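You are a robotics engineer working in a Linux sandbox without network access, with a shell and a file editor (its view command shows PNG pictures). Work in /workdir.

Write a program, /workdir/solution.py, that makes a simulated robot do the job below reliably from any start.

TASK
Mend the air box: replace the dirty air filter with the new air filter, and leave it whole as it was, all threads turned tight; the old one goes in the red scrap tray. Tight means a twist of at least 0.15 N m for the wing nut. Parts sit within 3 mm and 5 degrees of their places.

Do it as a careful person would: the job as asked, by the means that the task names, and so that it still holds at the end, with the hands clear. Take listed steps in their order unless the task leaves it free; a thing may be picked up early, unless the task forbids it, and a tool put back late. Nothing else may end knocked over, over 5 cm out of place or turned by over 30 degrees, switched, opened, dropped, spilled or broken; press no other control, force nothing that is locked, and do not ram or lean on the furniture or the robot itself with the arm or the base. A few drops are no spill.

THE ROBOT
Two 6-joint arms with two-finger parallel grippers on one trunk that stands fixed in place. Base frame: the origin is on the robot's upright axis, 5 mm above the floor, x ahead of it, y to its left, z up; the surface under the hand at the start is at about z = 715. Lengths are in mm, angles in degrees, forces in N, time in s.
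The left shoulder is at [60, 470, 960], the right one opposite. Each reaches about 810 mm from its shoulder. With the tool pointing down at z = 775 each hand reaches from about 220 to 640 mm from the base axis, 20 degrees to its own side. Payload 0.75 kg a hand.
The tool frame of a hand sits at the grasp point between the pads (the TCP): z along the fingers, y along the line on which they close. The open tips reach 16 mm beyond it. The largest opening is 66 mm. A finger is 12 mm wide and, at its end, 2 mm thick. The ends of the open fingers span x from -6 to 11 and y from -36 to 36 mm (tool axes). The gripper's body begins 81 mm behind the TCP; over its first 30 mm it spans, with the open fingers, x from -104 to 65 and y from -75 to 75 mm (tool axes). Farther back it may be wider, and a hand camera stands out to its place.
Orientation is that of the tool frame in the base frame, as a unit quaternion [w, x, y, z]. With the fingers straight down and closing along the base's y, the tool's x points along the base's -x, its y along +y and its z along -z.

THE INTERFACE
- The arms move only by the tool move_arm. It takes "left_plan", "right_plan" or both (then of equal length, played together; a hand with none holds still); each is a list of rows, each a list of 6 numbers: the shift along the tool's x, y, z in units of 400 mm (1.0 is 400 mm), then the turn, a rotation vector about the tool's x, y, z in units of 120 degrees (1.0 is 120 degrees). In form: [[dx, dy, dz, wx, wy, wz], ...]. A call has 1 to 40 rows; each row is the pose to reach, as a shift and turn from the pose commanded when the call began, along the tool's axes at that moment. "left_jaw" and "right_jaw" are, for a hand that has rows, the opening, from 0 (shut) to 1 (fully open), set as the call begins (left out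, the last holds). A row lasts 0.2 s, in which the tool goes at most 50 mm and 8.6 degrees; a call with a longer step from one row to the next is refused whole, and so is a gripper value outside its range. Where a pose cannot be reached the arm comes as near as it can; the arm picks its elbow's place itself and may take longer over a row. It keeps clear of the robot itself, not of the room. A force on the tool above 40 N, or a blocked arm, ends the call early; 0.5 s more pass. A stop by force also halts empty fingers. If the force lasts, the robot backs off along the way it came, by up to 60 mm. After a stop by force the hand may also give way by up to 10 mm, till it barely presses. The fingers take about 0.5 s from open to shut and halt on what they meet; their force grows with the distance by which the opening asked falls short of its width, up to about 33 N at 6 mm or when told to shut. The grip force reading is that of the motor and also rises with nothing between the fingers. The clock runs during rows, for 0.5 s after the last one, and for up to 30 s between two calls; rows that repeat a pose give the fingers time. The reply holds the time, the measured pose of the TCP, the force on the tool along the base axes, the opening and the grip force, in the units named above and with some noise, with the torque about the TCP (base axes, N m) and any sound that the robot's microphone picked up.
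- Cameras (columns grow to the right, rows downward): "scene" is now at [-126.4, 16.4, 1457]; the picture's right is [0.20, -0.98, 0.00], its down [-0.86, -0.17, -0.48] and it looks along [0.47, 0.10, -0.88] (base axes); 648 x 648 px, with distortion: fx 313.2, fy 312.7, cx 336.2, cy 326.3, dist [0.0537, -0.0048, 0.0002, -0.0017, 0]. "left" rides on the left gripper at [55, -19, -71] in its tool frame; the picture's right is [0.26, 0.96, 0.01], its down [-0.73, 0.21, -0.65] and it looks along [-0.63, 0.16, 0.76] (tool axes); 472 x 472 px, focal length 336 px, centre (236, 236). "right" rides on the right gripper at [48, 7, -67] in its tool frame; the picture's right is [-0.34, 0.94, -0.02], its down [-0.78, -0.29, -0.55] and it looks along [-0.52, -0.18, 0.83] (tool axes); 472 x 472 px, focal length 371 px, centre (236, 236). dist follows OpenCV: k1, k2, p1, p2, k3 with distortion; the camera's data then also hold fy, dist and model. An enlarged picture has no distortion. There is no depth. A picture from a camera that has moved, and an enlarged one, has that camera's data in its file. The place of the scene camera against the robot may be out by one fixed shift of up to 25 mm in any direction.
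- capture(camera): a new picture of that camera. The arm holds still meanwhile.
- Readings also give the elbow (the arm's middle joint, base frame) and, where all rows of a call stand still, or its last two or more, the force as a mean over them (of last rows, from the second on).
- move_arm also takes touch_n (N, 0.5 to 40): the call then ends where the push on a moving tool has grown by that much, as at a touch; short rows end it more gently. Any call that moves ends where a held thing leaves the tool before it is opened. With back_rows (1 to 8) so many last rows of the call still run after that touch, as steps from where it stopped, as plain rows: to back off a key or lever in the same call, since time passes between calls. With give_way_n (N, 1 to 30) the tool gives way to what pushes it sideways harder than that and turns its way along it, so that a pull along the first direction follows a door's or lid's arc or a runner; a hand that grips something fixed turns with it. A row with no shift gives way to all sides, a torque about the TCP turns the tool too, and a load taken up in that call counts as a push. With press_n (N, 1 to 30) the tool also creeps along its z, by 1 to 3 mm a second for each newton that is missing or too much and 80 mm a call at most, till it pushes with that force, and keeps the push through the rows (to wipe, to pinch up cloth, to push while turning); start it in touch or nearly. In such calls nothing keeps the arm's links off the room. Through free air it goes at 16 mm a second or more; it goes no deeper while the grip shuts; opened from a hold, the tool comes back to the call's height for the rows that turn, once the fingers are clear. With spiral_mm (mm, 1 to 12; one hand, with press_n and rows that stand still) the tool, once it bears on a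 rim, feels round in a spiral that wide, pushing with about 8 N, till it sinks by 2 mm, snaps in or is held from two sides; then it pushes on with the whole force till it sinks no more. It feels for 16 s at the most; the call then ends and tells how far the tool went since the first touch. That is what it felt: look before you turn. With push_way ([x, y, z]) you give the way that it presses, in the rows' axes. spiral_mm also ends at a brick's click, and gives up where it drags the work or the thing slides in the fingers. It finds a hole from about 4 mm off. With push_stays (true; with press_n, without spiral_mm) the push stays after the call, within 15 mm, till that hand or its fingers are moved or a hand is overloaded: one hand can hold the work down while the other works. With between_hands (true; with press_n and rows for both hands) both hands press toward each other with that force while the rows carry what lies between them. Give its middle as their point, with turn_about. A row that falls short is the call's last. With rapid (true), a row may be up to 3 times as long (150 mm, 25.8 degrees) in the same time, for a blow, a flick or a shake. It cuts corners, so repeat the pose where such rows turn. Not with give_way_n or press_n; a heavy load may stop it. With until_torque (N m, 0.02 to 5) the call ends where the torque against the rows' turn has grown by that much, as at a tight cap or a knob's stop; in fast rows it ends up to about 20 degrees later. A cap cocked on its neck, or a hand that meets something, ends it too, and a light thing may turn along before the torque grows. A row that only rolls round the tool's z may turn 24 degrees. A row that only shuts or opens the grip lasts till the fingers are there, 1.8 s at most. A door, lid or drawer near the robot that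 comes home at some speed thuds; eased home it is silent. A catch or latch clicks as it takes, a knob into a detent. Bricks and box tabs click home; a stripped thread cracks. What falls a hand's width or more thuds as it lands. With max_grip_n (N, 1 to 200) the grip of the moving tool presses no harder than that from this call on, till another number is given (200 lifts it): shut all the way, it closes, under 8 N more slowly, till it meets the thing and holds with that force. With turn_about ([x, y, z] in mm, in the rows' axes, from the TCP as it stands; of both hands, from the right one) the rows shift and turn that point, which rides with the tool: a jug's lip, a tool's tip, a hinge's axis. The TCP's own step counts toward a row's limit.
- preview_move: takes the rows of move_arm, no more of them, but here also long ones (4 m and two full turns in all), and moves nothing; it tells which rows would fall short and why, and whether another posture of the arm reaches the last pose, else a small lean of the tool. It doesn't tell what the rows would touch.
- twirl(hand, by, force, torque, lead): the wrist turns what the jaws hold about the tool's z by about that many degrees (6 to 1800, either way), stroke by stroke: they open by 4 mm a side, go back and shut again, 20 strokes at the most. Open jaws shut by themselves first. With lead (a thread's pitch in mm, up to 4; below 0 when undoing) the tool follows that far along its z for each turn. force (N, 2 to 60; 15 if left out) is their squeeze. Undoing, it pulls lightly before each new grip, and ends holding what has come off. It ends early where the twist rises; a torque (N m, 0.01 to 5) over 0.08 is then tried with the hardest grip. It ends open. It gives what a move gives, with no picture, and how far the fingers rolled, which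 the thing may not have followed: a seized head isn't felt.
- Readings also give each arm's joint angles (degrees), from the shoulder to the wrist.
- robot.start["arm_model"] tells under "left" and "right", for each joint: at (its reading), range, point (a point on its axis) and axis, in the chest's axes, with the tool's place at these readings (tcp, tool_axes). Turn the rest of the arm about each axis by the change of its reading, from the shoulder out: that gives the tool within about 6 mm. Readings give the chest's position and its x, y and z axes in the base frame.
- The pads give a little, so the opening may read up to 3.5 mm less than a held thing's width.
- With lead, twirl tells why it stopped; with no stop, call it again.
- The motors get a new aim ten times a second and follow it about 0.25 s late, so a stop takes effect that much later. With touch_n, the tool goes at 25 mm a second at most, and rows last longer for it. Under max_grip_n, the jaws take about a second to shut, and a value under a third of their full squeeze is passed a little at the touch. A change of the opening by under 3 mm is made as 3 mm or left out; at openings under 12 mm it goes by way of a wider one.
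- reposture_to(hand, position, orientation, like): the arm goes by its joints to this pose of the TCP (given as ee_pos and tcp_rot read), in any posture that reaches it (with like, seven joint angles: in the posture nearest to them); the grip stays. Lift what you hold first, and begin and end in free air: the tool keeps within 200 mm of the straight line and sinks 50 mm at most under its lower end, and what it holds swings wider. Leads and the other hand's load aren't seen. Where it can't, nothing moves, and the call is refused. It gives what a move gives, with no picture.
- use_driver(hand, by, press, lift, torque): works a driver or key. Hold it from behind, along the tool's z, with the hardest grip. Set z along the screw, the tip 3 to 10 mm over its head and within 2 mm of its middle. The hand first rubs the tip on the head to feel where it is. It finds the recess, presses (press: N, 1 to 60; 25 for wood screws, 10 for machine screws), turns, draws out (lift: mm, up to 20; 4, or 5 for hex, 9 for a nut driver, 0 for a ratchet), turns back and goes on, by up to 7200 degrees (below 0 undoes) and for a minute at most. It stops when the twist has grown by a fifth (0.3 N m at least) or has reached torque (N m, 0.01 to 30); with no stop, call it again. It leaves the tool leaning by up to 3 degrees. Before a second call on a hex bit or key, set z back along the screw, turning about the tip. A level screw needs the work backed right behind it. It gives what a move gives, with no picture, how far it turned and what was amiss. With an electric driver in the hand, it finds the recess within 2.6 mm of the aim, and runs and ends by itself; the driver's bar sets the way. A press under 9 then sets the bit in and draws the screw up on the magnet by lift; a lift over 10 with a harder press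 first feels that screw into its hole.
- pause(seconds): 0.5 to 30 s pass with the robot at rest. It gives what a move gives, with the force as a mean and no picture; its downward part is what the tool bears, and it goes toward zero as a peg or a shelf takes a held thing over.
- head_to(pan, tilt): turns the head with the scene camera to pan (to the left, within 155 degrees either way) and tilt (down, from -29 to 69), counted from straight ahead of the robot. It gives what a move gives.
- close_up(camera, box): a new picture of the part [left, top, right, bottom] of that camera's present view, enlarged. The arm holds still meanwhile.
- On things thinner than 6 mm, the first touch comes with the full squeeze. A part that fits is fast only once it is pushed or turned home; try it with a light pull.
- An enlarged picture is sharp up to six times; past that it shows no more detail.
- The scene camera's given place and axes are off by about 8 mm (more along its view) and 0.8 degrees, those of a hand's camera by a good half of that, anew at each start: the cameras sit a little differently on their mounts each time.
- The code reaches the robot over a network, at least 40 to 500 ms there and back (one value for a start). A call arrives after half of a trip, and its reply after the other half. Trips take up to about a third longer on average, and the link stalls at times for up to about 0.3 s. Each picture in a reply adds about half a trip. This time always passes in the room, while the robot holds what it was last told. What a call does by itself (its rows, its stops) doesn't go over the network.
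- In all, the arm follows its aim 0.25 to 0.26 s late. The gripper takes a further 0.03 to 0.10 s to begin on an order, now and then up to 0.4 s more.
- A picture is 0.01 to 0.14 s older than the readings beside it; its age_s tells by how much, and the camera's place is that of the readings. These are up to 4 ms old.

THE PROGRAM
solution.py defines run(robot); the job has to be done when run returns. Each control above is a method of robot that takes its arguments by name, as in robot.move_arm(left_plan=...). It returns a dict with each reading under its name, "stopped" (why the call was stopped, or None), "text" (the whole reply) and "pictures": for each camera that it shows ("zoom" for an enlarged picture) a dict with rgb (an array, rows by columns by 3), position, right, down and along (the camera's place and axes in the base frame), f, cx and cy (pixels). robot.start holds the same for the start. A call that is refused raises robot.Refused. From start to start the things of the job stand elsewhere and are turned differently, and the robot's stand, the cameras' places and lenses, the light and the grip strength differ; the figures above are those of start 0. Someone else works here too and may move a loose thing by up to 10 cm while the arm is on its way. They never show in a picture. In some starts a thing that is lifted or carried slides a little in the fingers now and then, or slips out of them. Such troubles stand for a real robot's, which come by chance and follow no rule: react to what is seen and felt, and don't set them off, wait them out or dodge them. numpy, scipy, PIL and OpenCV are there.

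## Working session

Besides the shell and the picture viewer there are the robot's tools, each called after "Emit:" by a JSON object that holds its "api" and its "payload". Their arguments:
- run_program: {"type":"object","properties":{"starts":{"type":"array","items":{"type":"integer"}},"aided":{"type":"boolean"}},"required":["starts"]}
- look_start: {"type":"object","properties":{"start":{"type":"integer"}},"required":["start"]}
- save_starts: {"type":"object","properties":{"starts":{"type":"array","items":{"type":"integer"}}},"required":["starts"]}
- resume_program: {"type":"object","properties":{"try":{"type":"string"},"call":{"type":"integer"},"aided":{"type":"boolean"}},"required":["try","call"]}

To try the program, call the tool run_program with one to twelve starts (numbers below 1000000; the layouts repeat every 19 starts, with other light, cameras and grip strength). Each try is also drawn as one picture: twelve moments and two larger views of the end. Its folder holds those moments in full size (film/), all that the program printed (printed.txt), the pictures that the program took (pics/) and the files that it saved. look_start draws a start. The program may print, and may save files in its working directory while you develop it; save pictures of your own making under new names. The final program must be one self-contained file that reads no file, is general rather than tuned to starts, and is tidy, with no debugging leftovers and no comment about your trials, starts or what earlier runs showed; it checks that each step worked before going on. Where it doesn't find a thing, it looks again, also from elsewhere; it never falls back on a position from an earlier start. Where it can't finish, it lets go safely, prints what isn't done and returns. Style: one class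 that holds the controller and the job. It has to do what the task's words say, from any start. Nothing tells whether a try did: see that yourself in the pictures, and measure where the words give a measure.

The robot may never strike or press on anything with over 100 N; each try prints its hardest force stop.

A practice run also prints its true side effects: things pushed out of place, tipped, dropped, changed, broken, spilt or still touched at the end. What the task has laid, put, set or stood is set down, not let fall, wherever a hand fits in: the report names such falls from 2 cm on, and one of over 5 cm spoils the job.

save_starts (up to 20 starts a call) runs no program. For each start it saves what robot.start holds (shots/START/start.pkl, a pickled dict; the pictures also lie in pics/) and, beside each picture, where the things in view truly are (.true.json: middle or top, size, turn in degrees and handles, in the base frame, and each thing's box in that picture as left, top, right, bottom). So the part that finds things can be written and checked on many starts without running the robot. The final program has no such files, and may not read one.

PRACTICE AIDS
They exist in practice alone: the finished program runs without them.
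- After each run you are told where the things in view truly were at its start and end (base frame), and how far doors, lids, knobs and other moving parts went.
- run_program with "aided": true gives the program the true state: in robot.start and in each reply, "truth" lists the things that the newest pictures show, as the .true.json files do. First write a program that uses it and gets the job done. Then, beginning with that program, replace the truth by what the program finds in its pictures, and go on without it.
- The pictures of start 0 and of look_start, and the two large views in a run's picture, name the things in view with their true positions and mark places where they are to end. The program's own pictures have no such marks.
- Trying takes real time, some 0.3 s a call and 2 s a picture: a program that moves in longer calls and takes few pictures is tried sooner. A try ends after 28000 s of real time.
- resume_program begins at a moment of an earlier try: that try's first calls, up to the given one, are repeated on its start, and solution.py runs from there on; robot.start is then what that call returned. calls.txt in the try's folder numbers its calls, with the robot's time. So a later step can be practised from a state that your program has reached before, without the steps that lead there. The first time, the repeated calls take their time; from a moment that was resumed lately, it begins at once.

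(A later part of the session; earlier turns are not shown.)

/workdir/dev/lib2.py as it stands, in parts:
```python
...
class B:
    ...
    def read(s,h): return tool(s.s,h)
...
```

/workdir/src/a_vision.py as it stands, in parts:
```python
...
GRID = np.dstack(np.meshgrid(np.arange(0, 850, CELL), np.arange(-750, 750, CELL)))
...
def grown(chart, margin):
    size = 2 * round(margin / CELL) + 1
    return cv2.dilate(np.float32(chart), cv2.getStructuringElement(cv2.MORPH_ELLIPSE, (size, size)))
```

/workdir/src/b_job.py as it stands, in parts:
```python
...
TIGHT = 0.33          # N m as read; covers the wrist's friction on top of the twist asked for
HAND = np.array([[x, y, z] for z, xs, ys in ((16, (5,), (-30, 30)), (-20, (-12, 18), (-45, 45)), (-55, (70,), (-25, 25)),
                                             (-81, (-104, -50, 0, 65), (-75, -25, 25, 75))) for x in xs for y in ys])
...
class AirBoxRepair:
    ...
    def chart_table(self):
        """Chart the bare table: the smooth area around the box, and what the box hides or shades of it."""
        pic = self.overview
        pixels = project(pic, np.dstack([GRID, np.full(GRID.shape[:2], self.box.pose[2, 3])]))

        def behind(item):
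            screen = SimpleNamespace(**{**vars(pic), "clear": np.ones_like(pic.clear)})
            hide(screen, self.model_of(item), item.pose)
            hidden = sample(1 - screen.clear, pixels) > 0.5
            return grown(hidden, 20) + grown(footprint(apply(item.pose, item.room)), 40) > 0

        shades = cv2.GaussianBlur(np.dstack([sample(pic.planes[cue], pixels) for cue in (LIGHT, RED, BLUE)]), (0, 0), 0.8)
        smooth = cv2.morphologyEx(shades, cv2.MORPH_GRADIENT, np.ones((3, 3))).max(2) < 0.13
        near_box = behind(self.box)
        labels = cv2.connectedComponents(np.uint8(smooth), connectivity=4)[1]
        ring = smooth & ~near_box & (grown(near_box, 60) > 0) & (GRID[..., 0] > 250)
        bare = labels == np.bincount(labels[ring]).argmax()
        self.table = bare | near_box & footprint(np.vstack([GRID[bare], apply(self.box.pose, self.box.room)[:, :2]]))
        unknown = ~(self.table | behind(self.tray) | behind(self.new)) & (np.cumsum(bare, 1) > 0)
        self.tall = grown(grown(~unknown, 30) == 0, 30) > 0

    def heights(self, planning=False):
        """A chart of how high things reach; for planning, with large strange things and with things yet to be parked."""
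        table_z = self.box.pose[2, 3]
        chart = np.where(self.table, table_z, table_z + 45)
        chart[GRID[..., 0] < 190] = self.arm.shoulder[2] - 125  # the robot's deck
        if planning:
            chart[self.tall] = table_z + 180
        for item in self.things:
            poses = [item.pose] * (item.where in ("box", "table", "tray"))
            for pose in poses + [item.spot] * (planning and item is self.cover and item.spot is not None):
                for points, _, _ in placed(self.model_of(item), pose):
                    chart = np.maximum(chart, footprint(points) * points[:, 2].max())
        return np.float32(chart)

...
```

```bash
            if total.size and total.min() < IMPOSSIBLE:
                start, goal = np.unravel_index(total.argmin(), total.shape)
                return total.min(), (*starts[start], poses[goal], kind)
            return IMPOSSIBLE, None

        first_arm = starts[taking.argmin()][0]
        if where == "table":
            plan = cheapest(*self.free_spots(item, source, [first_arm]), "table")[1]
        else:
            if where == "tray":
                inside = [(x, y, yaw) for x in (-15, 0, 15) for y in (-15, 0, 15) for yaw in range(0, 360, 15)
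                          if abs(y) + 24 + 23 * abs(np.sin(np.radians(yaw))) < 48]
                goals = [self.tray.pose @ shift(x, y, 4) @ turn(z=yaw) for x, y, yaw in inside]
                extra = [abs(x) + 2 * abs(y) + 50 * abs(np.sin(np.radians(yaw))) for x, y, yaw in inside]
            else:
                period = {id(FILTER): 180, id(NUT): 15}.get(id(item.model), 360)
                goals, extra = [self.box.pose @ item.seat @ turn(z=yaw) for yaw in range(0, 360, period)], 0
            plan = cheapest(goals, extra, where)[1]
            if plan is None:
                giving = costs(options, goals, where == "tray").min(1, keepdims=True)
                spots, extra = self.free_spots(item, goals[0], [first_arm, options[giving.argmin()][0]])
                plan = cheapest(spots, extra + (giving + costs(options, spots)).min(0), "table")[1]
        if plan is None:
            raise RuntimeError(f"no way to take the {item.name} to the {where}")
        return plan

    def reserve_spots(self):
        """Set table room aside for all that has to be put down; tells whether the job can be done so."""
        for part in self.parts:
            part.spot = None
        try:
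            for part, where in zip(self.parts, ("tray", "box", "table", "table", "table")):
                goal, kind = self.route(part, where)[2:]
                part.spot = goal if kind == "table" else None
        except RuntimeError:
            return False
        return True

    def stretch(self, arm, pose):
        """How far the wrist is from the shoulder with the tool upright over a nut at this pose."""
        return norm(pose[:3, 3] + [0, 0, 40] + TOOL_LENGTH * arm.skew[2, :3] - arm.shoulder)

    def working_place(self):
        """The nearest place for the box at which the hands can do the job."""
        home = self.box.pose
        for move in sorted(itertools.product(range(-150, 151, 10), repeat=2), key=norm):
            pose, margin = shift(*move) @ home, 12 * any(move)
            if any(min(self.stretch(arm, pose @ nut.seat) for arm in self.arms) > EASY_REACH - margin for nut in self.nuts):
                continue
            swept = footprint(np.vstack([apply(each, self.box.room) for each in (home, pose)]))
            if (swept & ~self.table).any():
                continue
            self.note(self.box, pose)
            workable = self.reserve_spots()
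            self.note(self.box, home)
            if workable:
                return pose
        raise RuntimeError("the box cannot be brought within reach")

    # ------------------------------------------------------------ handling

    def close_in(self, item, grasp):
        """Bring the open fingers round a thing, looking at it on the way."""
        planned = item.pose
        if abs(self.reading("opening") - 66) > 3:
            self.jaws(66)
        view = self.reachable(shift(z=75) @ planned @ grasp @ shift(x=20), planned[:3, 3])
        self.travel(view)
        self.settle(view, 8, 20)
        self.expect(item, 30, 12)
        if apart(item.pose, planned) > 35 or norm(turn_of(item.pose @ inv(planned))) > 15:
            raise LookupError(f"the {item.name} lies otherwise than planned for")
        self.settle(shift(z=36) @ item.pose @ grasp, 3)
        if item.gap < 66:
            self.jaws(item.gap)
        self.expect(item)
        goal = self.reachable(item.pose @ grasp)
        if apart(goal, self.tool()) > 15:
            raise LookupError(f"the {item.name} has moved")
        self.settle(goal @ shift(z=-27), 2)
        for depth in (18, 9, 0):
            if self.lower(goal @ shift(z=-depth)) > 5:
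                raise LookupError(f"the fingers met something at the {item.name}")
        self.settle(goal)

    def grip(self, item):
        self.jaws(0)
        return abs(self.reading("opening") - item.width) < 4

    def take(self, item):
        """Note that a thing is in the fingers, which have drawn it to their middle."""
        self.held, self.hold, item.where = item, inv(self.tool()) @ item.pose, "hand"
        middle = apply(self.hold, item.grip[:3, 3])
        across = (self.hold @ item.grip)[:3, 1]
        squaring = np.degrees(np.arcsin(np.cross(across, [0, np.sign(across[1]), 0])))
        self.hold = nudged(self.hold, np.r_[0, -middle[1], 0, squaring], middle)

    def release(self):
        item, self.held = self.held, None
        item.pose, item.where = self.tool() @ self.hold, "table"
        self.ease()
        self.jaws(item.gap)

    def withdraw(self):
        self.move(self.tool() @ shift(z=-35), 8)

    def set_down(self, item, goal, kind):
        """Carry the held thing to a place on the table or in the tray and stand it there."""
        self.travel(shift(z=20) @ goal @ inv(self.hold), 20)
        self.sight_hold()
        target = self.reachable(goal @ inv(self.hold))
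        lowest = min(points[:, 2].min() for points, _, _ in placed(item.model, target @ self.hold))
        target = shift(z=goal[2, 3] - lowest) @ target
        self.settle(shift(z=min(45, (self.tool() - target)[2, 3])) @ target, 3)
        if self.lower(target, 14) > 10:
            self.table &= ~footprint(apply(goal, item.room) * 0.5 + goal[:3, 3] * 0.5)
            self.withdraw()
            raise LookupError(f"something lies where the {item.name} was to go")
        self.release()
        self.withdraw()
        item.pose, item.where, item.spot = level(item.pose), kind, None

    def sight_stud(self, nut, pic):
        """Where the stud's own outline puts this nut's seat; the cover has play on the studs."""
        hide(pic, nut.model, self.tool() @ self.hold)
        if not self.sight(self.box, pic=pic):
            raise LookupError("the air box is not where it was")
        seat = self.box.pose @ nut.seat
        seen, quality = fit(pic, placed(STUD, shift(z=-THREAD)), seat, [1, 1, 0.01, 0.01, 0.01, 0.01], (5, 3, 3))
        return shift(*(seen - seat)[:3, 3] * (quality > GOOD_FIT))

    def misalignment(self, item):
        """How the box's known pose has to change to agree with the scene camera's view of it under the held thing."""
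        pic, held = self.scene_picture(self.box.pose), self.tool() @ self.hold
        hide(pic, fingers(self.reading("opening")) + [(prism(85, 75, 30, -200, -75, -15), None, 0)], self.tool())
        shown = self.model_of(self.box) + [(points, None, 20) for points, _, _ in placed(item.model, inv(self.box.pose) @ held)]
        box, box_quality = match(pic, shown, turned(self.box.pose, 6, 3), 25, 2.5, [8, 8, 0.05, 0.02, 0.02, 5])
        seen, quality = match(pic, item.model, turned(box @ inv(self.box.pose) @ held, 3, 3), 8, 1.5, [4, 4, 0.01, 0.01, 0.01, 3])
        return held @ inv(seen) @ box @ inv(self.box.pose) if min(quality, box_quality) > GOOD_FIT else np.eye(4)

    def insert(self, item, seat):
        """Lower the held part into its seat; where it catches, lift it, look again and feel around."""
        is_nut = item.model is NUT
        self.travel(shift(z=item.catch + 22) @ self.box.pose @ seat @ inv(self.hold), 20)
        ring = [(0, 0)] * 2 + [(radius * np.cos(angle), radius * np.sin(angle))
                               for radius, count in ((1.6, 6), (3.2, 10)) for angle in np.arange(count) * 2 * np.pi / count]
        correction = np.eye(4)
        for attempt, offset in enumerate(ring):
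            def tool_at(height):
                return shift(*offset, height) @ correction @ self.box.pose @ seat @ inv(self.hold)

            if is_nut and attempt in (0, 1, 8):
                self.settle(tool_at(item.catch + 22), 1.5)
                correction = self.sight_stud(item, self.sight_hold())
            elif attempt == 0:
                self.sight_hold()
                self.settle(tool_at((self.tool() - tool_at(0))[2, 3]), 2.5)
                if self.lower(tool_at(item.catch + 8)) > 6:
                    raise LookupError(f"the {item.name} met something over its seat")
                self.sight_hold()
                self.misalignment(item)
            elif attempt in (1, 8):
                self.sight_hold()
                correction = self.misalignment(item)
            self.settle(tool_at(item.catch + 4), 0.5, 5)
            if self.lower(tool_at(0), 3) < 2.7:
                return
            self.move(tool_at(item.catch + 5), 3)
        raise LookupError(f"the {item.name} does not go into its seat")

    def check_seated(self, item):
        """See from above whether a part sits in its place."""
        item.where = "box"
        pic = self.view_box(level(self.tool() @ DOWN @ shift(z=self.box.pose[2, 3] - self.tool()[2, 3])))
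        seat = self.box.pose @ item.seat
        seen, quality = match(pic, item.model, [seat], 6, 2, [3, 3, 4, 3, 3, 3])
        item.where = "table"
        rest = fit(pic, self.model_of(self.box) + placed(item.model, item.seat, cue=False), self.box.pose, [2, 2, 2, 1, 1, 1])[0]
        error = inv(rest @ item.seat) @ seen
        if quality < GOOD_FIT or norm(error[:3, 3]) > 2.8 or norm(turn_of(error)) > 3.5:
            item.pose = seen
            raise LookupError(f"the {item.name} does not sit right")
        item.where = "box"

    def transfer(self, item, where):
        """Take a thing one leg toward a place."""
        arm, grasp, goal, kind = self.route(item, where)
        self.use(arm)
        anchor = self.tray if kind == "tray" else self.box
        relative = inv(anchor.pose) @ goal
        skew = arm.skew
        if not self.held:
            if kind == "tray":
                self.travel(self.reachable(shift(z=130) @ goal @ grasp @ shift(x=45), goal[:3, 3]))
                self.expect(self.tray, 30, 12)
            elif kind == "box" and item.model is not NUT:
                self.view_box(shift(z=-item.seat[2, 3]) @ goal @ turn(z=yaw_of(grasp @ DOWN)))
                self.settle(shift(z=25) @ self.box.pose @ relative @ grasp, 1.5)
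                self.expect(self.box, 5, 0)
            skew = arm.skew
            if item.model is NUT and item.where == "box":
                self.unscrew(item)
            else:
                self.close_in(item, grasp)
                if not self.grip(item):
                    raise LookupError(f"the fingers missed the {item.name}")
                self.take(item)
                self.move(shift(z=18) @ self.tool(), 4)
            if kind == "table":
                goal = self.route(item, where)[2] if where == "table" else goal
        if kind != "table":
            arm.skew = skew
        if kind == "box":
            self.insert(item, relative)
            self.release()
            if item.model is NUT:
                item.where = "box"
            else:
                self.withdraw()
                self.check_seated(item)
        else:
            self.set_down(item, anchor.pose @ relative if kind == "tray" else goal, kind)

    def bring(self, item, where):
        """Get a thing to a place, starting over when it slips, is moved or catches."""
        for _ in range(10):
            try:
                for lost in self.things:
                    if lost.where is None:
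                        self.find(lost)
                if item.where == where:
                    return
                self.transfer(item, where)
            except LookupError as trouble:
                print(f"Starting over: {trouble}.")
                if not self.held and self.arm.out:
                    self.ease()
                    self.jaws(item.gap)
                    self.withdraw()
        raise RuntimeError(f"the {item.name} did not get to the {where}")

    def slide_box(self, goal):
        """Slide the shut box over the table by its tube."""
        way = (goal - self.box.pose)[:2, 3]
        self.use(min(self.arms, key=lambda arm: max(self.stretch(arm, pose) for pose in (goal, self.box.pose))))
        self.view_box()
        heading = np.degrees(np.arctan2(way[1], way[0])) - yaw_of(self.box.pose)
        grasps = [self.box.grip @ turn(z=heading + flip) @ DOWN @ shift(x=-PAD_CENTRE) for flip in (DRAG, DRAG + 180)]
        self.close_in(self.box, min(grasps, key=lambda grasp: abs(self.roll(self.box.pose @ grasp))))
        self.jaws(0)
        grasp = inv(self.box.pose) @ level(self.tool() @ DOWN) @ DOWN
        target = shift(z=(self.box.pose - goal)[2, 3]) @ goal @ grasp
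        self.move(target, 4)
        self.move(shift(*(target - self.tool())[:2, 3]) @ target, 4)
        self.note(self.box, shift(z=(self.box.pose - goal)[2, 3]) @ goal)
        self.ease()
        self.jaws(66)
        self.withdraw()
        self.view_box(span=25, spin=12)

    # ------------------------------------------------------------ the wing nuts

    def nut_grasp(self, nut, way, ahead=0.0):
        """The upright tool pose on a nut's wing tips that leaves the wrist most roll this way."""
        poses = [level(nut.pose) @ nut.grip @ turn(z=flip) @ DOWN @ shift(x=-ahead) for flip in (0, 180)]
        return min(poses, key=lambda pose: way * self.roll(pose) + 1000 * (abs(self.roll(pose)) > ROLL_LIMIT - 10))

    def grip_nut(self, nut, way, ahead=0.0):
        """With the fingers round a nut on its stud: wind the wrist back, look, and grip the wing tips."""
        if self.reading("opening") < nut.gap - 3:
            self.jaws(nut.gap)
        self.spin(self.roll(self.nut_grasp(nut, way)) - self.roll(self.tool()))
        nut.pose = level(nut.pose)
        self.expect(nut, 5, 90, 0.3)
        goal = self.nut_grasp(nut, way, ahead)
        if abs(self.roll(goal) - self.roll(self.tool())) > 15:
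            self.spin(self.roll(goal) - self.roll(self.tool()))
        self.settle(goal)
        return self.grip(nut)

    def roll_left(self, way):
        return min(180, ROLL_LIMIT - way * self.roll(self.tool()))

    def centre_camera(self, nut):
        """Refine the camera's place against the roll axis from two looks at a nut, half a turn apart."""
        places = []
        for roll in (90, -90):
            self.spin(roll - self.roll(self.tool()))
            self.expect(nut, 5, 0, 0.3)
            places.append(apply(nut.pose, [0, 0, 9]))
        error = self.tool()[:3, :3].T @ (places[1] - places[0]) / 2
        self.arm.mount = shift(*np.clip(-error[:2], -2, 2)) @ self.arm.mount

    def reach_nut(self, nut):
        """Come down round a nut that is on its stud."""
        self.use(min(self.arms, key=lambda arm: self.stretch(arm, nut.pose)))
        pic = self.view_box()
        self.sight(nut, 4, 90, 0.3, pic)
        grasp = min((self.nut_grasp(nut, way) for way in (1, -1)), key=lambda pose: abs(self.roll(pose)))
        self.travel(shift(z=30) @ grasp)
        self.settle(shift(z=30) @ grasp, 2)
        pic = self.expect(self.box, 6, 0)
        if not self.sight(nut, 6, 90, 0.3, pic):
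            nut.where = None
            raise LookupError(f"the {nut.name} is not on its stud")
        self.jaws(nut.gap)
        grasp = frame(self.nut_grasp(nut, 1)[:3, 3], grasp)
        self.settle(shift(z=18) @ grasp, 1.5)
        self.lower(grasp)
        self.settle(grasp)
        self.centre_camera(nut)

    def unscrew(self, nut):
        """Turn a nut off in half turns and lift it clear of its stud."""
        self.reach_nut(nut)
        if self.grip_nut(nut, 1, PAD_CENTRE):
            self.spin(20, 3)
        undone = 0
        for _ in range(30):
            if not self.grip_nut(nut, 1):
                continue
            hold, angle = inv(self.tool()) @ nut.pose, self.roll_left(1)
            self.ease()
            self.spin(angle)
            nut.pose = self.tool() @ hold
            if abs(self.reading("opening") - nut.width) > 4:
                continue
            undone += angle
            if undone > 360 * THREAD + 90:
                low = self.tool()
                self.move(shift(z=8) @ low, 2)
                if (self.tool() - low)[2, 3] > 4:
                    nut.pose = self.tool() @ hold
                    self.take(nut)
                    return
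                self.move(low, 2)
        raise RuntimeError(f"the {nut.name} does not come off")

    def screw_on(self, nut):
        """Run a nut down that rests on its stud between the open fingers, and tighten it."""
        rises = []
        for _ in range(36):
            if not self.grip_nut(nut, -1):
                continue
            rises.append((nut.pose - self.box.pose @ nut.seat)[2, 3] + THREAD)
            hold, angle = inv(self.tool()) @ nut.pose, self.roll_left(-1)
            if len(rises) < 3 or rises[-1] > rises[0] - 0.7:
                self.move(shift(z=-2) @ self.tool(), 2)
            else:
                self.ease()
            if len(rises) < 2 * THREAD - 2:
                stopped = self.spin(-angle, 15, until_torque=0.15)
            else:
                stopped = any(self.spin(-angle / 2, 3, until_torque=0.1) for _ in range(2))
            nut.pose = self.tool() @ hold
            if stopped or abs(self.reading("opening") - nut.width) > 4:
                self.ease()
                if self.tighten(nut):
                    break
        else:
            raise RuntimeError(f"the {nut.name} does not get tight")
        self.jaws(nut.gap)
        self.ease()
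        self.withdraw()

    def tighten(self, nut):
        """Inch a nut on with its wings in the middle of the pads; tells whether it got tight."""
        if not self.grip_nut(nut, -1, PAD_CENTRE):
            return False
        twists = [0, 0]
        for _ in range(24):
            self.spin(-1.5)
            twists.append(self.reading("ft_torque")[2])
            if np.mean(twists[-2:]) > TIGHT:
                return True
            if abs(self.reading("opening") - nut.width) > 4:
                break
        return False

    # ------------------------------------------------------------ the whole job

    def run(self):
        self.survey()
        home = self.box.pose
        for _ in range(4):
            place = self.working_place()
            if apart(place, self.box.pose) < 1:
                break
            self.slide_box(place)
        for nut in self.nuts:
            self.bring(nut, "table")
        self.bring(self.cover, "table")
        self.bring(self.old, "tray")
        self.bring(self.new, "box")
        self.bring(self.cover, "box")
        for nut in self.nuts:
            self.bring(nut, "box")
            self.screw_on(nut)
        if apart(home, self.box.pose) > 15:
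            self.slide_box(home)
        self.stow()


def run(robot):
    AirBoxRepair(robot).run()
E
python3 - <<'E'
s=open('/workdir/src/a_vision.py').read()
s=s.replace("RIM = [(prism(78.8, 39.6, 9, 40, 40), DARK, 2)]","INSIDE = [(prism(78.8, 39.6, 9, 40, 40), DARK, 1.5), (prism(14.5, 14.5, 14.5, 14, 14), DARK, 2)]")
open('/workdir/src/a_vision.py','w').write(s)
E
cat > src/c_debug.py <<'E'


# ======================= DEBUG =======================
import pickle as _pk, traceback as _tb, time as _time, sys as _sys
np.set_printoptions(precision=1,suppress=True,linewidth=220)
DRAG=90
_LOG=open('log.txt','w'); _J=[None]; _N=[0]; _C=[0]; _REC=[]
def log(*a): print(f'[{_C[0]}]',*a,file=_LOG,flush=True)
def v6(T): return np.r_[T[:3,3],turn_of(T)]
def v4(T): return np.r_[T[:3,3],yaw_of(T),tilt_of(T)]
_picture=picture
def picture(data):
    p=_picture(data); p.rgb=data['rgb']; p.call=_C[0]; return p
_match=match
def match(pic,model,guesses,span,step,doubt):
    T,q=_match(pic,model,guesses,span,step,doubt); f=_sys._getframe(1); it=f.f_locals.get('item') or _J[0].held
    tag=f.f_code.co_name+'_'+(it.name.replace(' ','') if it else '')
    _shot(pic,model,T,q,tag,guesses[0]); return T,q
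def _shot(pic,model,T,q,tag,g):
    im=(255*(pic.rgb[...,::-1]/255.)**.65).astype(np.uint8); im[pic.clear<.5,2]=70; im=cv2.resize(im,None,fx=1.5,fy=1.5,interpolation=cv2.INTER_CUBIC)
    for u in (traced(pic,model,T)[1]+.5)*1.5-.5:
        if abs(u).max()<5000: cv2.circle(im,tuple(np.round(u*16).astype(int)),16,(0,255,0),-1,cv2.LINE_AA,4)
    cv2.imwrite(f'{_N[0]:03d}_{tag}.jpg',im); log(f'  #{_N[0]} {tag} q {q:.2f} at',v4(T),'chg',np.r_[(T-g)[:3,3],turn_of(T@inv(g))])
    _REC.append(dict(n=_N[0],tag=tag,call=pic.call,cam=pic.pose,f=pic.focal,c=pic.centre,T=T,g=g,q=q,model=model,tool=_J[0].tool(),opening=_J[0].reading('opening'),clear=np.packbits(pic.clear>.5))); _N[0]+=1
def _wrap(name,after=None):
    f=getattr(AirBoxRepair,name)
    def g(self,*a,**k):
        d=[getattr(x,'name',x) for x in a if not isinstance(x,np.ndarray) and not hasattr(x,'planes')]
        if after is None: log(name,*d,self.arm.name,'t',self.state['time'])
        if name in ('bring','screw_on','slide_box','fasten'): _pk.dump({k:v for k,v in vars(self).items() if k not in ('robot','state')},open(f'state_{_C[0]}.pk','wb'))
        try: r=f(self,*a,**k)
        except Exception as e:
            if name=='transfer': log('!!',name,repr(e))
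            raise
        if after: 
            t=after(self,r,*a)
            if t is not None: log('  '+name,*t)
        return r
    setattr(AirBoxRepair,name,g)
def _tr(s,*names): return [(t['centre'],t['yaw'],t['tilt']) for t in s.state.get('truth',[]) if any(n in t['name'] for n in names)]
for _n in 'bring screw_on slide_box transfer find calibrate unscrew insert set_down check_seated close_in tighten fasten'.split():
    if hasattr(AirBoxRepair,_n): _wrap(_n)
_wrap('route',lambda s,r,*a:(a[0].name,r[0].name,'lean %.0f'%tilt_of(r[1]@DOWN),v4(r[2]),r[3]) if _sys._getframe(2).f_code.co_name!='reserve_spots' else None)
_wrap('working_place',lambda s,r:(v4(s.box.pose),v4(r),[None if p.spot is None else v4(p.spot)[[0,1,3]] for p in s.parts]))
_wrap('lower',lambda s,r,*a:('%.1f'%r,'xy',(s.tool()-a[0])[:2,3],s.reading('wrist_force')) if len(a)>1 or r>3 else None)
_wrap('grip',lambda s,r,*a:(s.reading('opening'),s.reading('finger_force'),'at',v6(inv(s.tool())@a[0].pose@a[0].grip@DOWN)[:3]))
_wrap('sight_hold',lambda s,r:(v6(s.hold@s.held.grip@DOWN)[:3],'tilt',lean_of(s.hold@DOWN)[:2]))
_wrap('sight_stud',lambda s,r,n,pic:(r[:3,3],_shot(pic,placed(STUD,shift(z=-THREAD)),r@s.box.pose@n.seat,0,'stud',s.box.pose@n.seat)))
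_wrap('misalignment',lambda s,r,*a:(v6(inv(s.box.pose)@r@s.box.pose),))
_wrap('centre_camera',lambda s,r,*a:(s.arm.mount[:3,3],turn_of(s.arm.skew)))
_wrap('calibrate',lambda s,r,*a:(s.arm.mount[:3,3],turn_of(s.arm.skew)))
_wrap('spin',lambda s,r,*a:('%.0f'%a[0],'q6',s.reading('joint angles')[6],'o',s.reading('opening'),'T',s.reading('ft_torque')[2],'F',s.reading('wrist_force'),s.tool()[:3,3]) if s.reading('opening')<36 else None)
_wrap('settle',lambda s,r,*a:('poor',v6(inv(s.reachable(a[0]))@s.tool())) if norm((inv(s.reachable(a[0]))@s.tool())[:3,3]*[1,1,.6])>(a[1] if len(a)>1 else 1) else None)
_call=AirBoxRepair.call
def _c(self,control,**k):
    r=_call(self,control,**k); _C[0]+=1
    ex=[l for l in r['text'].split('\n') if l and not l.startswith(('time','left_','right_','chest','head pan','taken')) and 'joints allow' not in l] if control=='move_arm' else []
    if ex or r['stopped']: log('  TEXT',r['stopped'],ex)
    return r
AirBoxRepair.call=_c
def _restore(job,folder,n,start):
    st=_pk.load(open(f'/workdir/runs/{folder}/state_{n}.pk','rb')); vars(job).update(st)
    for x in job.filters: x.model=FILTER
    for x in job.nuts: x.model=NUT
def run(robot):
    if 'arm_model' not in robot.start:
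        st=_pk.load(open('/workdir/shots/3/start.pkl','rb')); robot.start['arm_model']=st['arm_model']; robot.start['pictures']=st['pictures']
    job=_J[0]=AirBoxRepair(robot); t=_time.time()
    try: _main(job)
    except Exception: log(_tb.format_exc()); print('CRASH')
    finally: _pk.dump(_REC,open('rec.pk','wb')); log('END real %.0f cpu %.0f'%(_time.time()-t,_time.process_time()))
def _main(job): job.run()
E
cat > mk.sh <<'E'
#!/bin/bash
cd /workdir; cat src/a_vision.py src/b_job.py src/c_debug.py "$@" > solution.py; python3 -c "import ast;ast.parse(open('/workdir/solution.py').read())"
E
chmod +x mk.sh; ./mk.sh
cat > dev/t13.py <<'E'
from vt import shot,truth
import sys,time,os
os.chdir('/tmp'); exec(open('/workdir/src/a_vision.py').read()+open('/workdir/src/b_job.py').read())
ims=[]
for s in list(range(19))+[33]:
    p=shot(s); j=AirBoxRepair(SimpleNamespace(start=p.st)); j.overview=p; t=time.time()
    for it,n in ((j.box,'black air box'),(j.new,'new air filter'),(j.tray,'red scrap tray')): j.note(it,truth(p.tr,n)[0])
    j.chart_table(); home=j.box.pose
    uv=project(p,np.dstack([GRID,np.full(GRID.shape[:2],home[2,3])])); im=np.dstack([sample(c,uv) for c in p.colours[::-1]]); im[~j.table,2]+=60; im[j.tall,0]+=90; im=cv2.resize(np.uint8(np.clip(im,0,255)),None,fx=2,fy=2)
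    try:
        w=j.working_place(); j.note(j.box,w); o=[(r[0].name[0],round(tilt_of(r[1]@DOWN)),r[3]) for r in (j.route(j.old,'tray'),j.route(j.new,'box'),j.route(j.cover,'table'))]
        print(s,(w-home)[:2,3],o,'%.1f'%(time.time()-t))
        for it,T in [(j.box,w)]+[(x,x.spot) for x in j.parts if x.spot is not None]: cv2.polylines(im,[cv2.convexHull(np.int32(cells(apply(T,it.room))*2))],True,(0,255,0))
    except RuntimeError as e: print(s,e,'%.1f'%(time.time()-t))
    im=im.transpose(1,0,2)[300:60:-1,520:80:-1].copy(); cv2.putText(im,str(s),(3,14),0,.5,(0,255,255)); ims.append(im)
cv2.imwrite('/workdir/dev/m1.png',np.vstack([np.hstack(ims[i:i+4]) for i in range(0,20,4)]))
E
cd dev; timeout 550 python3 t13.py
```

```text
0 [0. 0.] [('l', 0, 'tray'), ('r', 0, 'box'), ('r', 0, 'table')] 0.3
1 [0. 0.] [('l', 0, 'tray'), ('r', 0, 'box'), ('l', 0, 'table')] 0.4
2 [0. 0.] [('l', 0, 'tray'), ('r', 0, 'box'), ('r', 0, 'table')] 0.3
3 [0. 0.] [('l', 0, 'tray'), ('l', 14, 'box'), ('l', 0, 'table')] 0.4
4 [0. 0.] [('l', 0, 'tray'), ('r', 14, 'box'), ('l', 0, 'table')] 0.4
5 [-50.  50.] [('l', 0, 'tray'), ('r', 0, 'box'), ('r', 0, 'table')] 2.4
6 [0. 0.] [('l', 0, 'tray'), ('r', 0, 'box'), ('r', 0, 'table')] 0.3
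7 [-60. -90.] [('r', 14, 'table'), ('r', 0, 'box'), ('r', 0, 'table')] 0.3
8 [0. 0.] [('l', 0, 'tray'), ('r', 0, 'box'), ('l', 0, 'table')] 0.2
9 [0. 0.] [('l', 0, 'tray'), ('r', 0, 'table'), ('l', 0, 'table')] 0.4
10 [0. 0.] [('l', 0, 'tray'), ('r', 14, 'table'), ('l', 0, 'table')] 0.7
11 [0. 0.] [('r', 14, 'tray'), ('r', 0, 'box'), ('r', 0, 'table')] 0.3
12 the box cannot be brought within reach 0.0
13 [-50.  50.] [('l', 0, 'tray'), ('r', 14, 'table'), ('l', 0, 'table')] 0.4
14 [0. 0.] [('l', 0, 'tray'), ('r', 0, 'box'), ('r', 0, 'table')] 0.3
15 [-40.  30.] [('l', 0, 'tray'), ('r', 7, 'box'), ('l', 0, 'table')] 0.7
16 [-10.  10.] [('l', 0, 'tray'), ('r', 7, 'table'), ('l', 0, 'table')] 0.4
17 [0. 0.] [('l', 0, 'tray'), ('l', 7, 'box'), ('l', 0, 'table')] 0.3
18 [-80.  30.] [('l', 0, 'tray'), ('l', 14, 'box'), ('l', 0, 'table')] 0.4
33 [0. 0.] [('l', 0, 'tray'), ('r', 0, 'box'), ('r', 0, 'table')] 0.4
```

View /workdir/dev/m1.png

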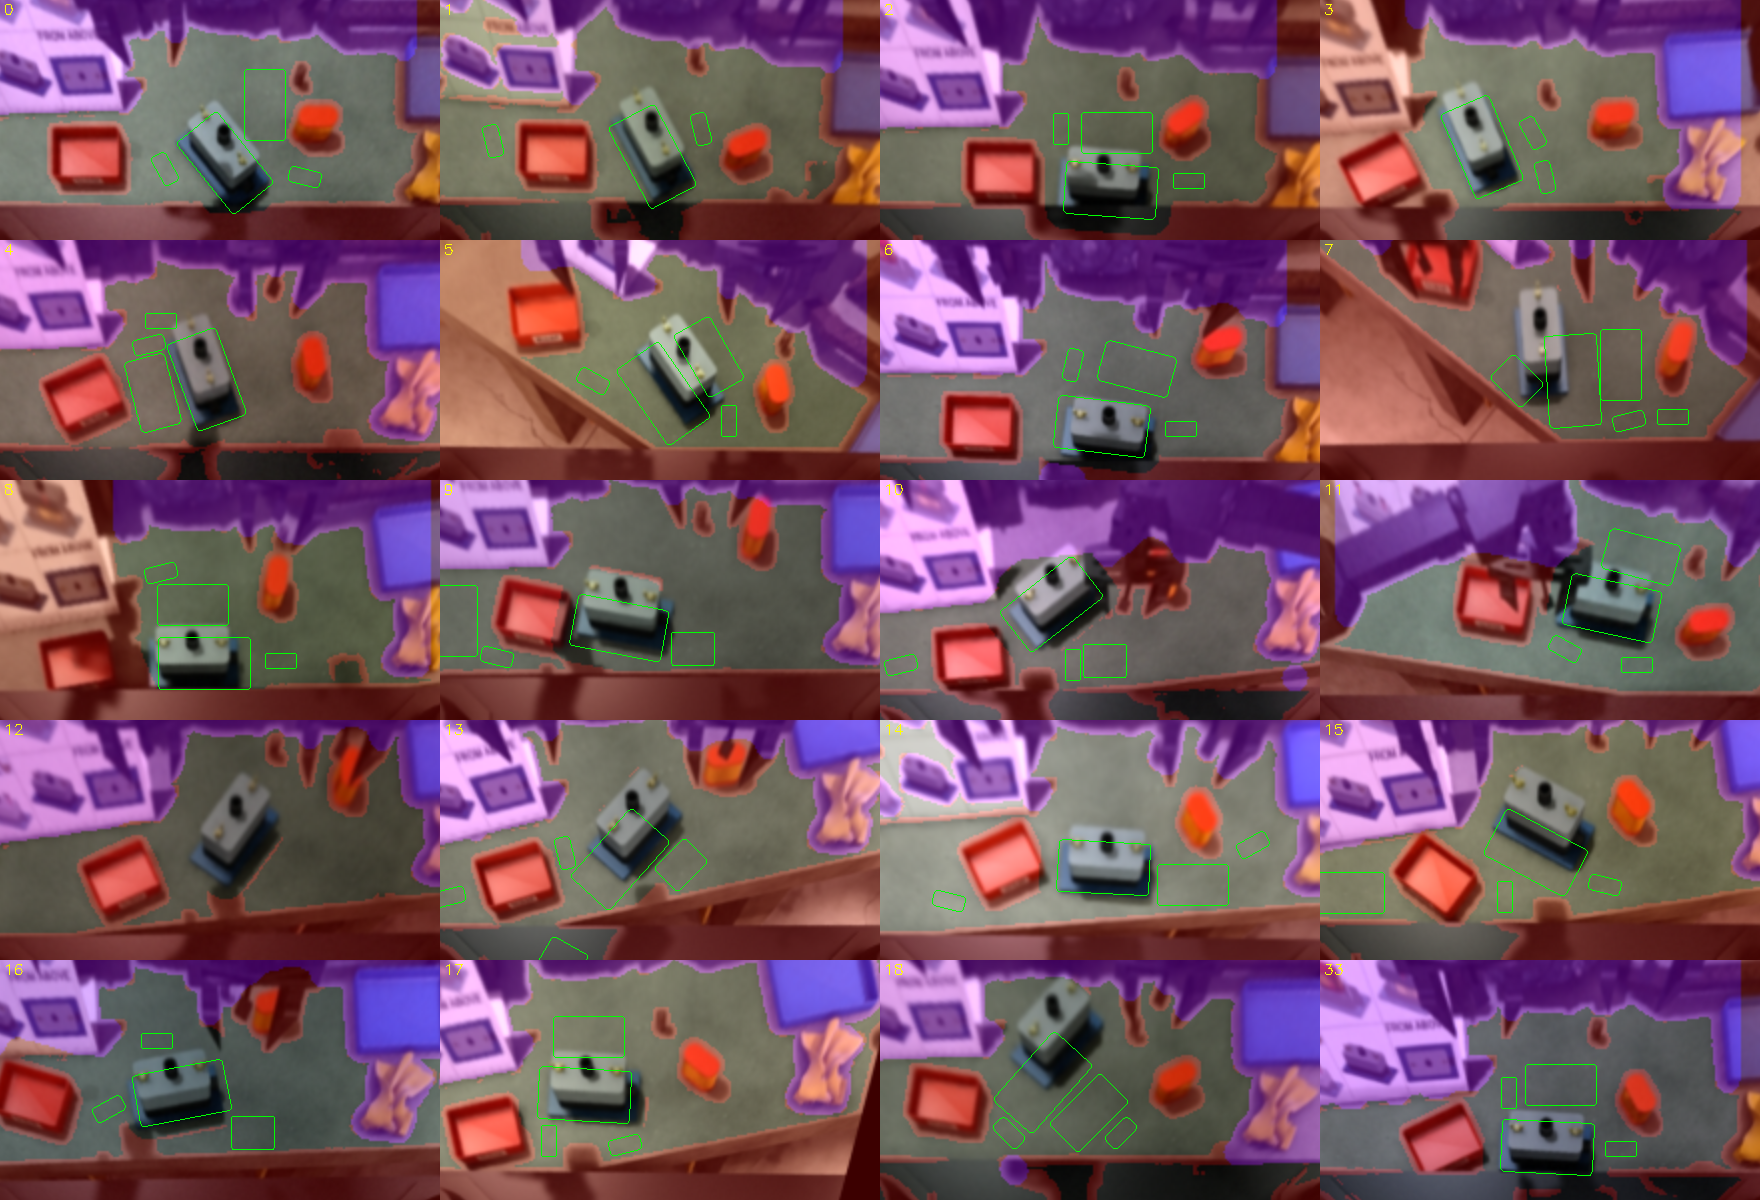

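```bash
cd /workdir; python3 - <<'E'
s=open('src/b_job.py').read()
s=s.replace('''.max(2) < 0.13
''','''.max(2) < 0.13
        smooth &= GRID[..., 0] > DECK_EDGE + 70  # the deck hides what is nearer
''').replace(" & (grown(near_box, 60) > 0) & (GRID[..., 0] > 250)"," & (grown(near_box, 60) > 0)").replace("item.room)), 40) > 0","item.room)), 50) > 0")
s=s.replace("chart[GRID[..., 0] < 190] = self.arm.shoulder[2] - 125  # the robot's deck","chart[GRID[..., 0] <= DECK_EDGE] = DECK_TOP")
s=s.replace("HAND = np","DECK_EDGE, DECK_TOP = 185, 835  # the robot's own deck\nHAND = np")
open('src/b_job.py','w').write(s)
E
./mk.sh
```

```text
(no output)
```

Emit:
{"api": "run_program", "payload": {"starts": [0,15], "aided": true}}

```text
start 0: the program ran to its end; ended at 1153 s after 810 calls; force stops 0; side effects: none; picture: runs/012_start0/film.png
truly, at the start (base frame, mm): black air box middle [345.0, -10.0, 760.0], turned -141.0 degrees; new air filter middle [418.0, -227.0, 743.0], turned -90.0 degrees; grey air box cover middle [345.0, -10.0, 788.0], turned -141.0 degrees; wing nut middle [395.0, 31.0, 803.0], turned -141.0 degrees; wing nut middle [295.0, -50.0, 803.0], turned -141.0 degrees; scrap top [348.0, 317.0, 719.0], turned -90.0 degrees; red scrap tray middle [348.0, 317.0, 732.0], turned -90.0 degrees; valve spring middle [544.0, -195.0, 734.0], turned -125.0 degrees; small rag middle [750.0, -111.0, 893.0], its own corners [[689.0, -80.0, 885.0], [710.0, -154.0, 872.0], [810.0, -141.0, 904.0], [792.0, -62.0, 896.0]], 79% lying open; T-handle scraper middle [823.0, 211.0, 909.0], turned -171.0 degrees
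truly, at the end (base frame, mm): black air box middle [345.0, -11.0, 760.0], turned -141.0 degrees; new air filter middle [345.0, -9.0, 757.0], turned -141.0 degrees; grey air box cover middle [483.0, -114.0, 748.0], turned -180.0 degrees; wing nut middle [360.0, 156.0, 723.0], turned 16.0 degrees; wing nut middle [311.0, -194.0, 723.0], turned -103.0 degrees; dirty air filter middle [352.0, 322.0, 747.0], turned -89.0 degrees; scrap top [348.0, 317.0, 719.0], turned -90.0 degrees; valve spring middle [544.0, -195.0, 734.0], turned -125.0 degrees; red scrap tray middle [348.0, 317.0, 732.0], turned -90.0 degrees; air box leaflet middle [562.0, 450.0, 848.0], turned -88.0 degrees; small rag middle [750.0, -111.0, 893.0], its own corners [[689.0, -80.0, 885.0], [710.0, -154.0, 872.0], [810.0, -141.0, 904.0], [792.0, -62.0, 896.0]], 79% lying open
Starting over: the new filter does not sit right.
Starting over: the new filter does not sit right.
Starting over: the new filter does not sit right.
Starting over: the new filter does not sit right.
Starting over: the new filter does not sit right.
Starting over: the new filter does not sit right.
Starting over: the new filter does not sit right.
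Starting over: the new filter is not where it was.
Starting over: the new filter does not sit right.
Starting over: the new filter does not sit right.
CRASH

start 15: the program ran to its end; ended at 1462 s after 825 calls; force stops 0; side effects: none; picture: runs/012_start15/film.png
truly, at the start (base frame, mm): black air box middle [461.0, -17.0, 766.0], turned -118.0 degrees; new air filter middle [487.0, -219.0, 749.0], turned 39.0 degrees; grey air box cover middle [461.0, -17.0, 794.0], turned -118.0 degrees; wing nut middle [491.0, 39.0, 809.0], turned -118.0 degrees; wing nut middle [431.0, -74.0, 809.0], turned -118.0 degrees; scrap top [332.0, 237.0, 725.0], turned -126.0 degrees; red scrap tray middle [332.0, 237.0, 738.0], turned -126.0 degrees; air box leaflet middle [533.0, 416.0, 854.0], turned -81.0 degrees; valve spring middle [676.0, -139.0, 740.0], turned -119.0 degrees
truly, at the end (base frame, mm): black air box middle [403.0, -21.0, 766.0], turned -113.0 degrees; new air filter middle [404.0, -20.0, 763.0], turned 66.0 degrees; grey air box cover middle [421.0, -379.0, 754.0], turned 180.0 degrees; wing nut middle [301.0, 61.0, 729.0], turned 105.0 degrees; wing nut middle [340.0, -199.0, 729.0], turned 75.0 degrees; dirty air filter middle [337.0, 232.0, 753.0], turned -127.0 degrees; red scrap tray middle [332.0, 237.0, 738.0], turned -126.0 degrees; air box leaflet middle [533.0, 416.0, 854.0], turned -81.0 degrees; narrow oily rag middle [796.0, 24.0, 902.0], its own corners [[723.0, 0.0, 888.0], [804.0, -53.0, 896.0], [864.0, 42.0, 922.0], [780.0, 95.0, 916.0]], 76% lying open; T-handle scraper middle [778.0, 244.0, 915.0], turned 174.0 degrees
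Starting over: the new filter does not sit right.
Starting over: the new filter does not sit right.
Starting over: the new filter does not sit right.
Starting over: the new filter does not sit right.
Starting over: the new filter does not sit right.
Starting over: the new filter does not sit right.
Starting over: the new filter does not sit right.
Starting over: the fingers met something at the new filter.
Starting over: the new filter does not sit right.
Starting over: the new filter does not sit right.
CRASH
```

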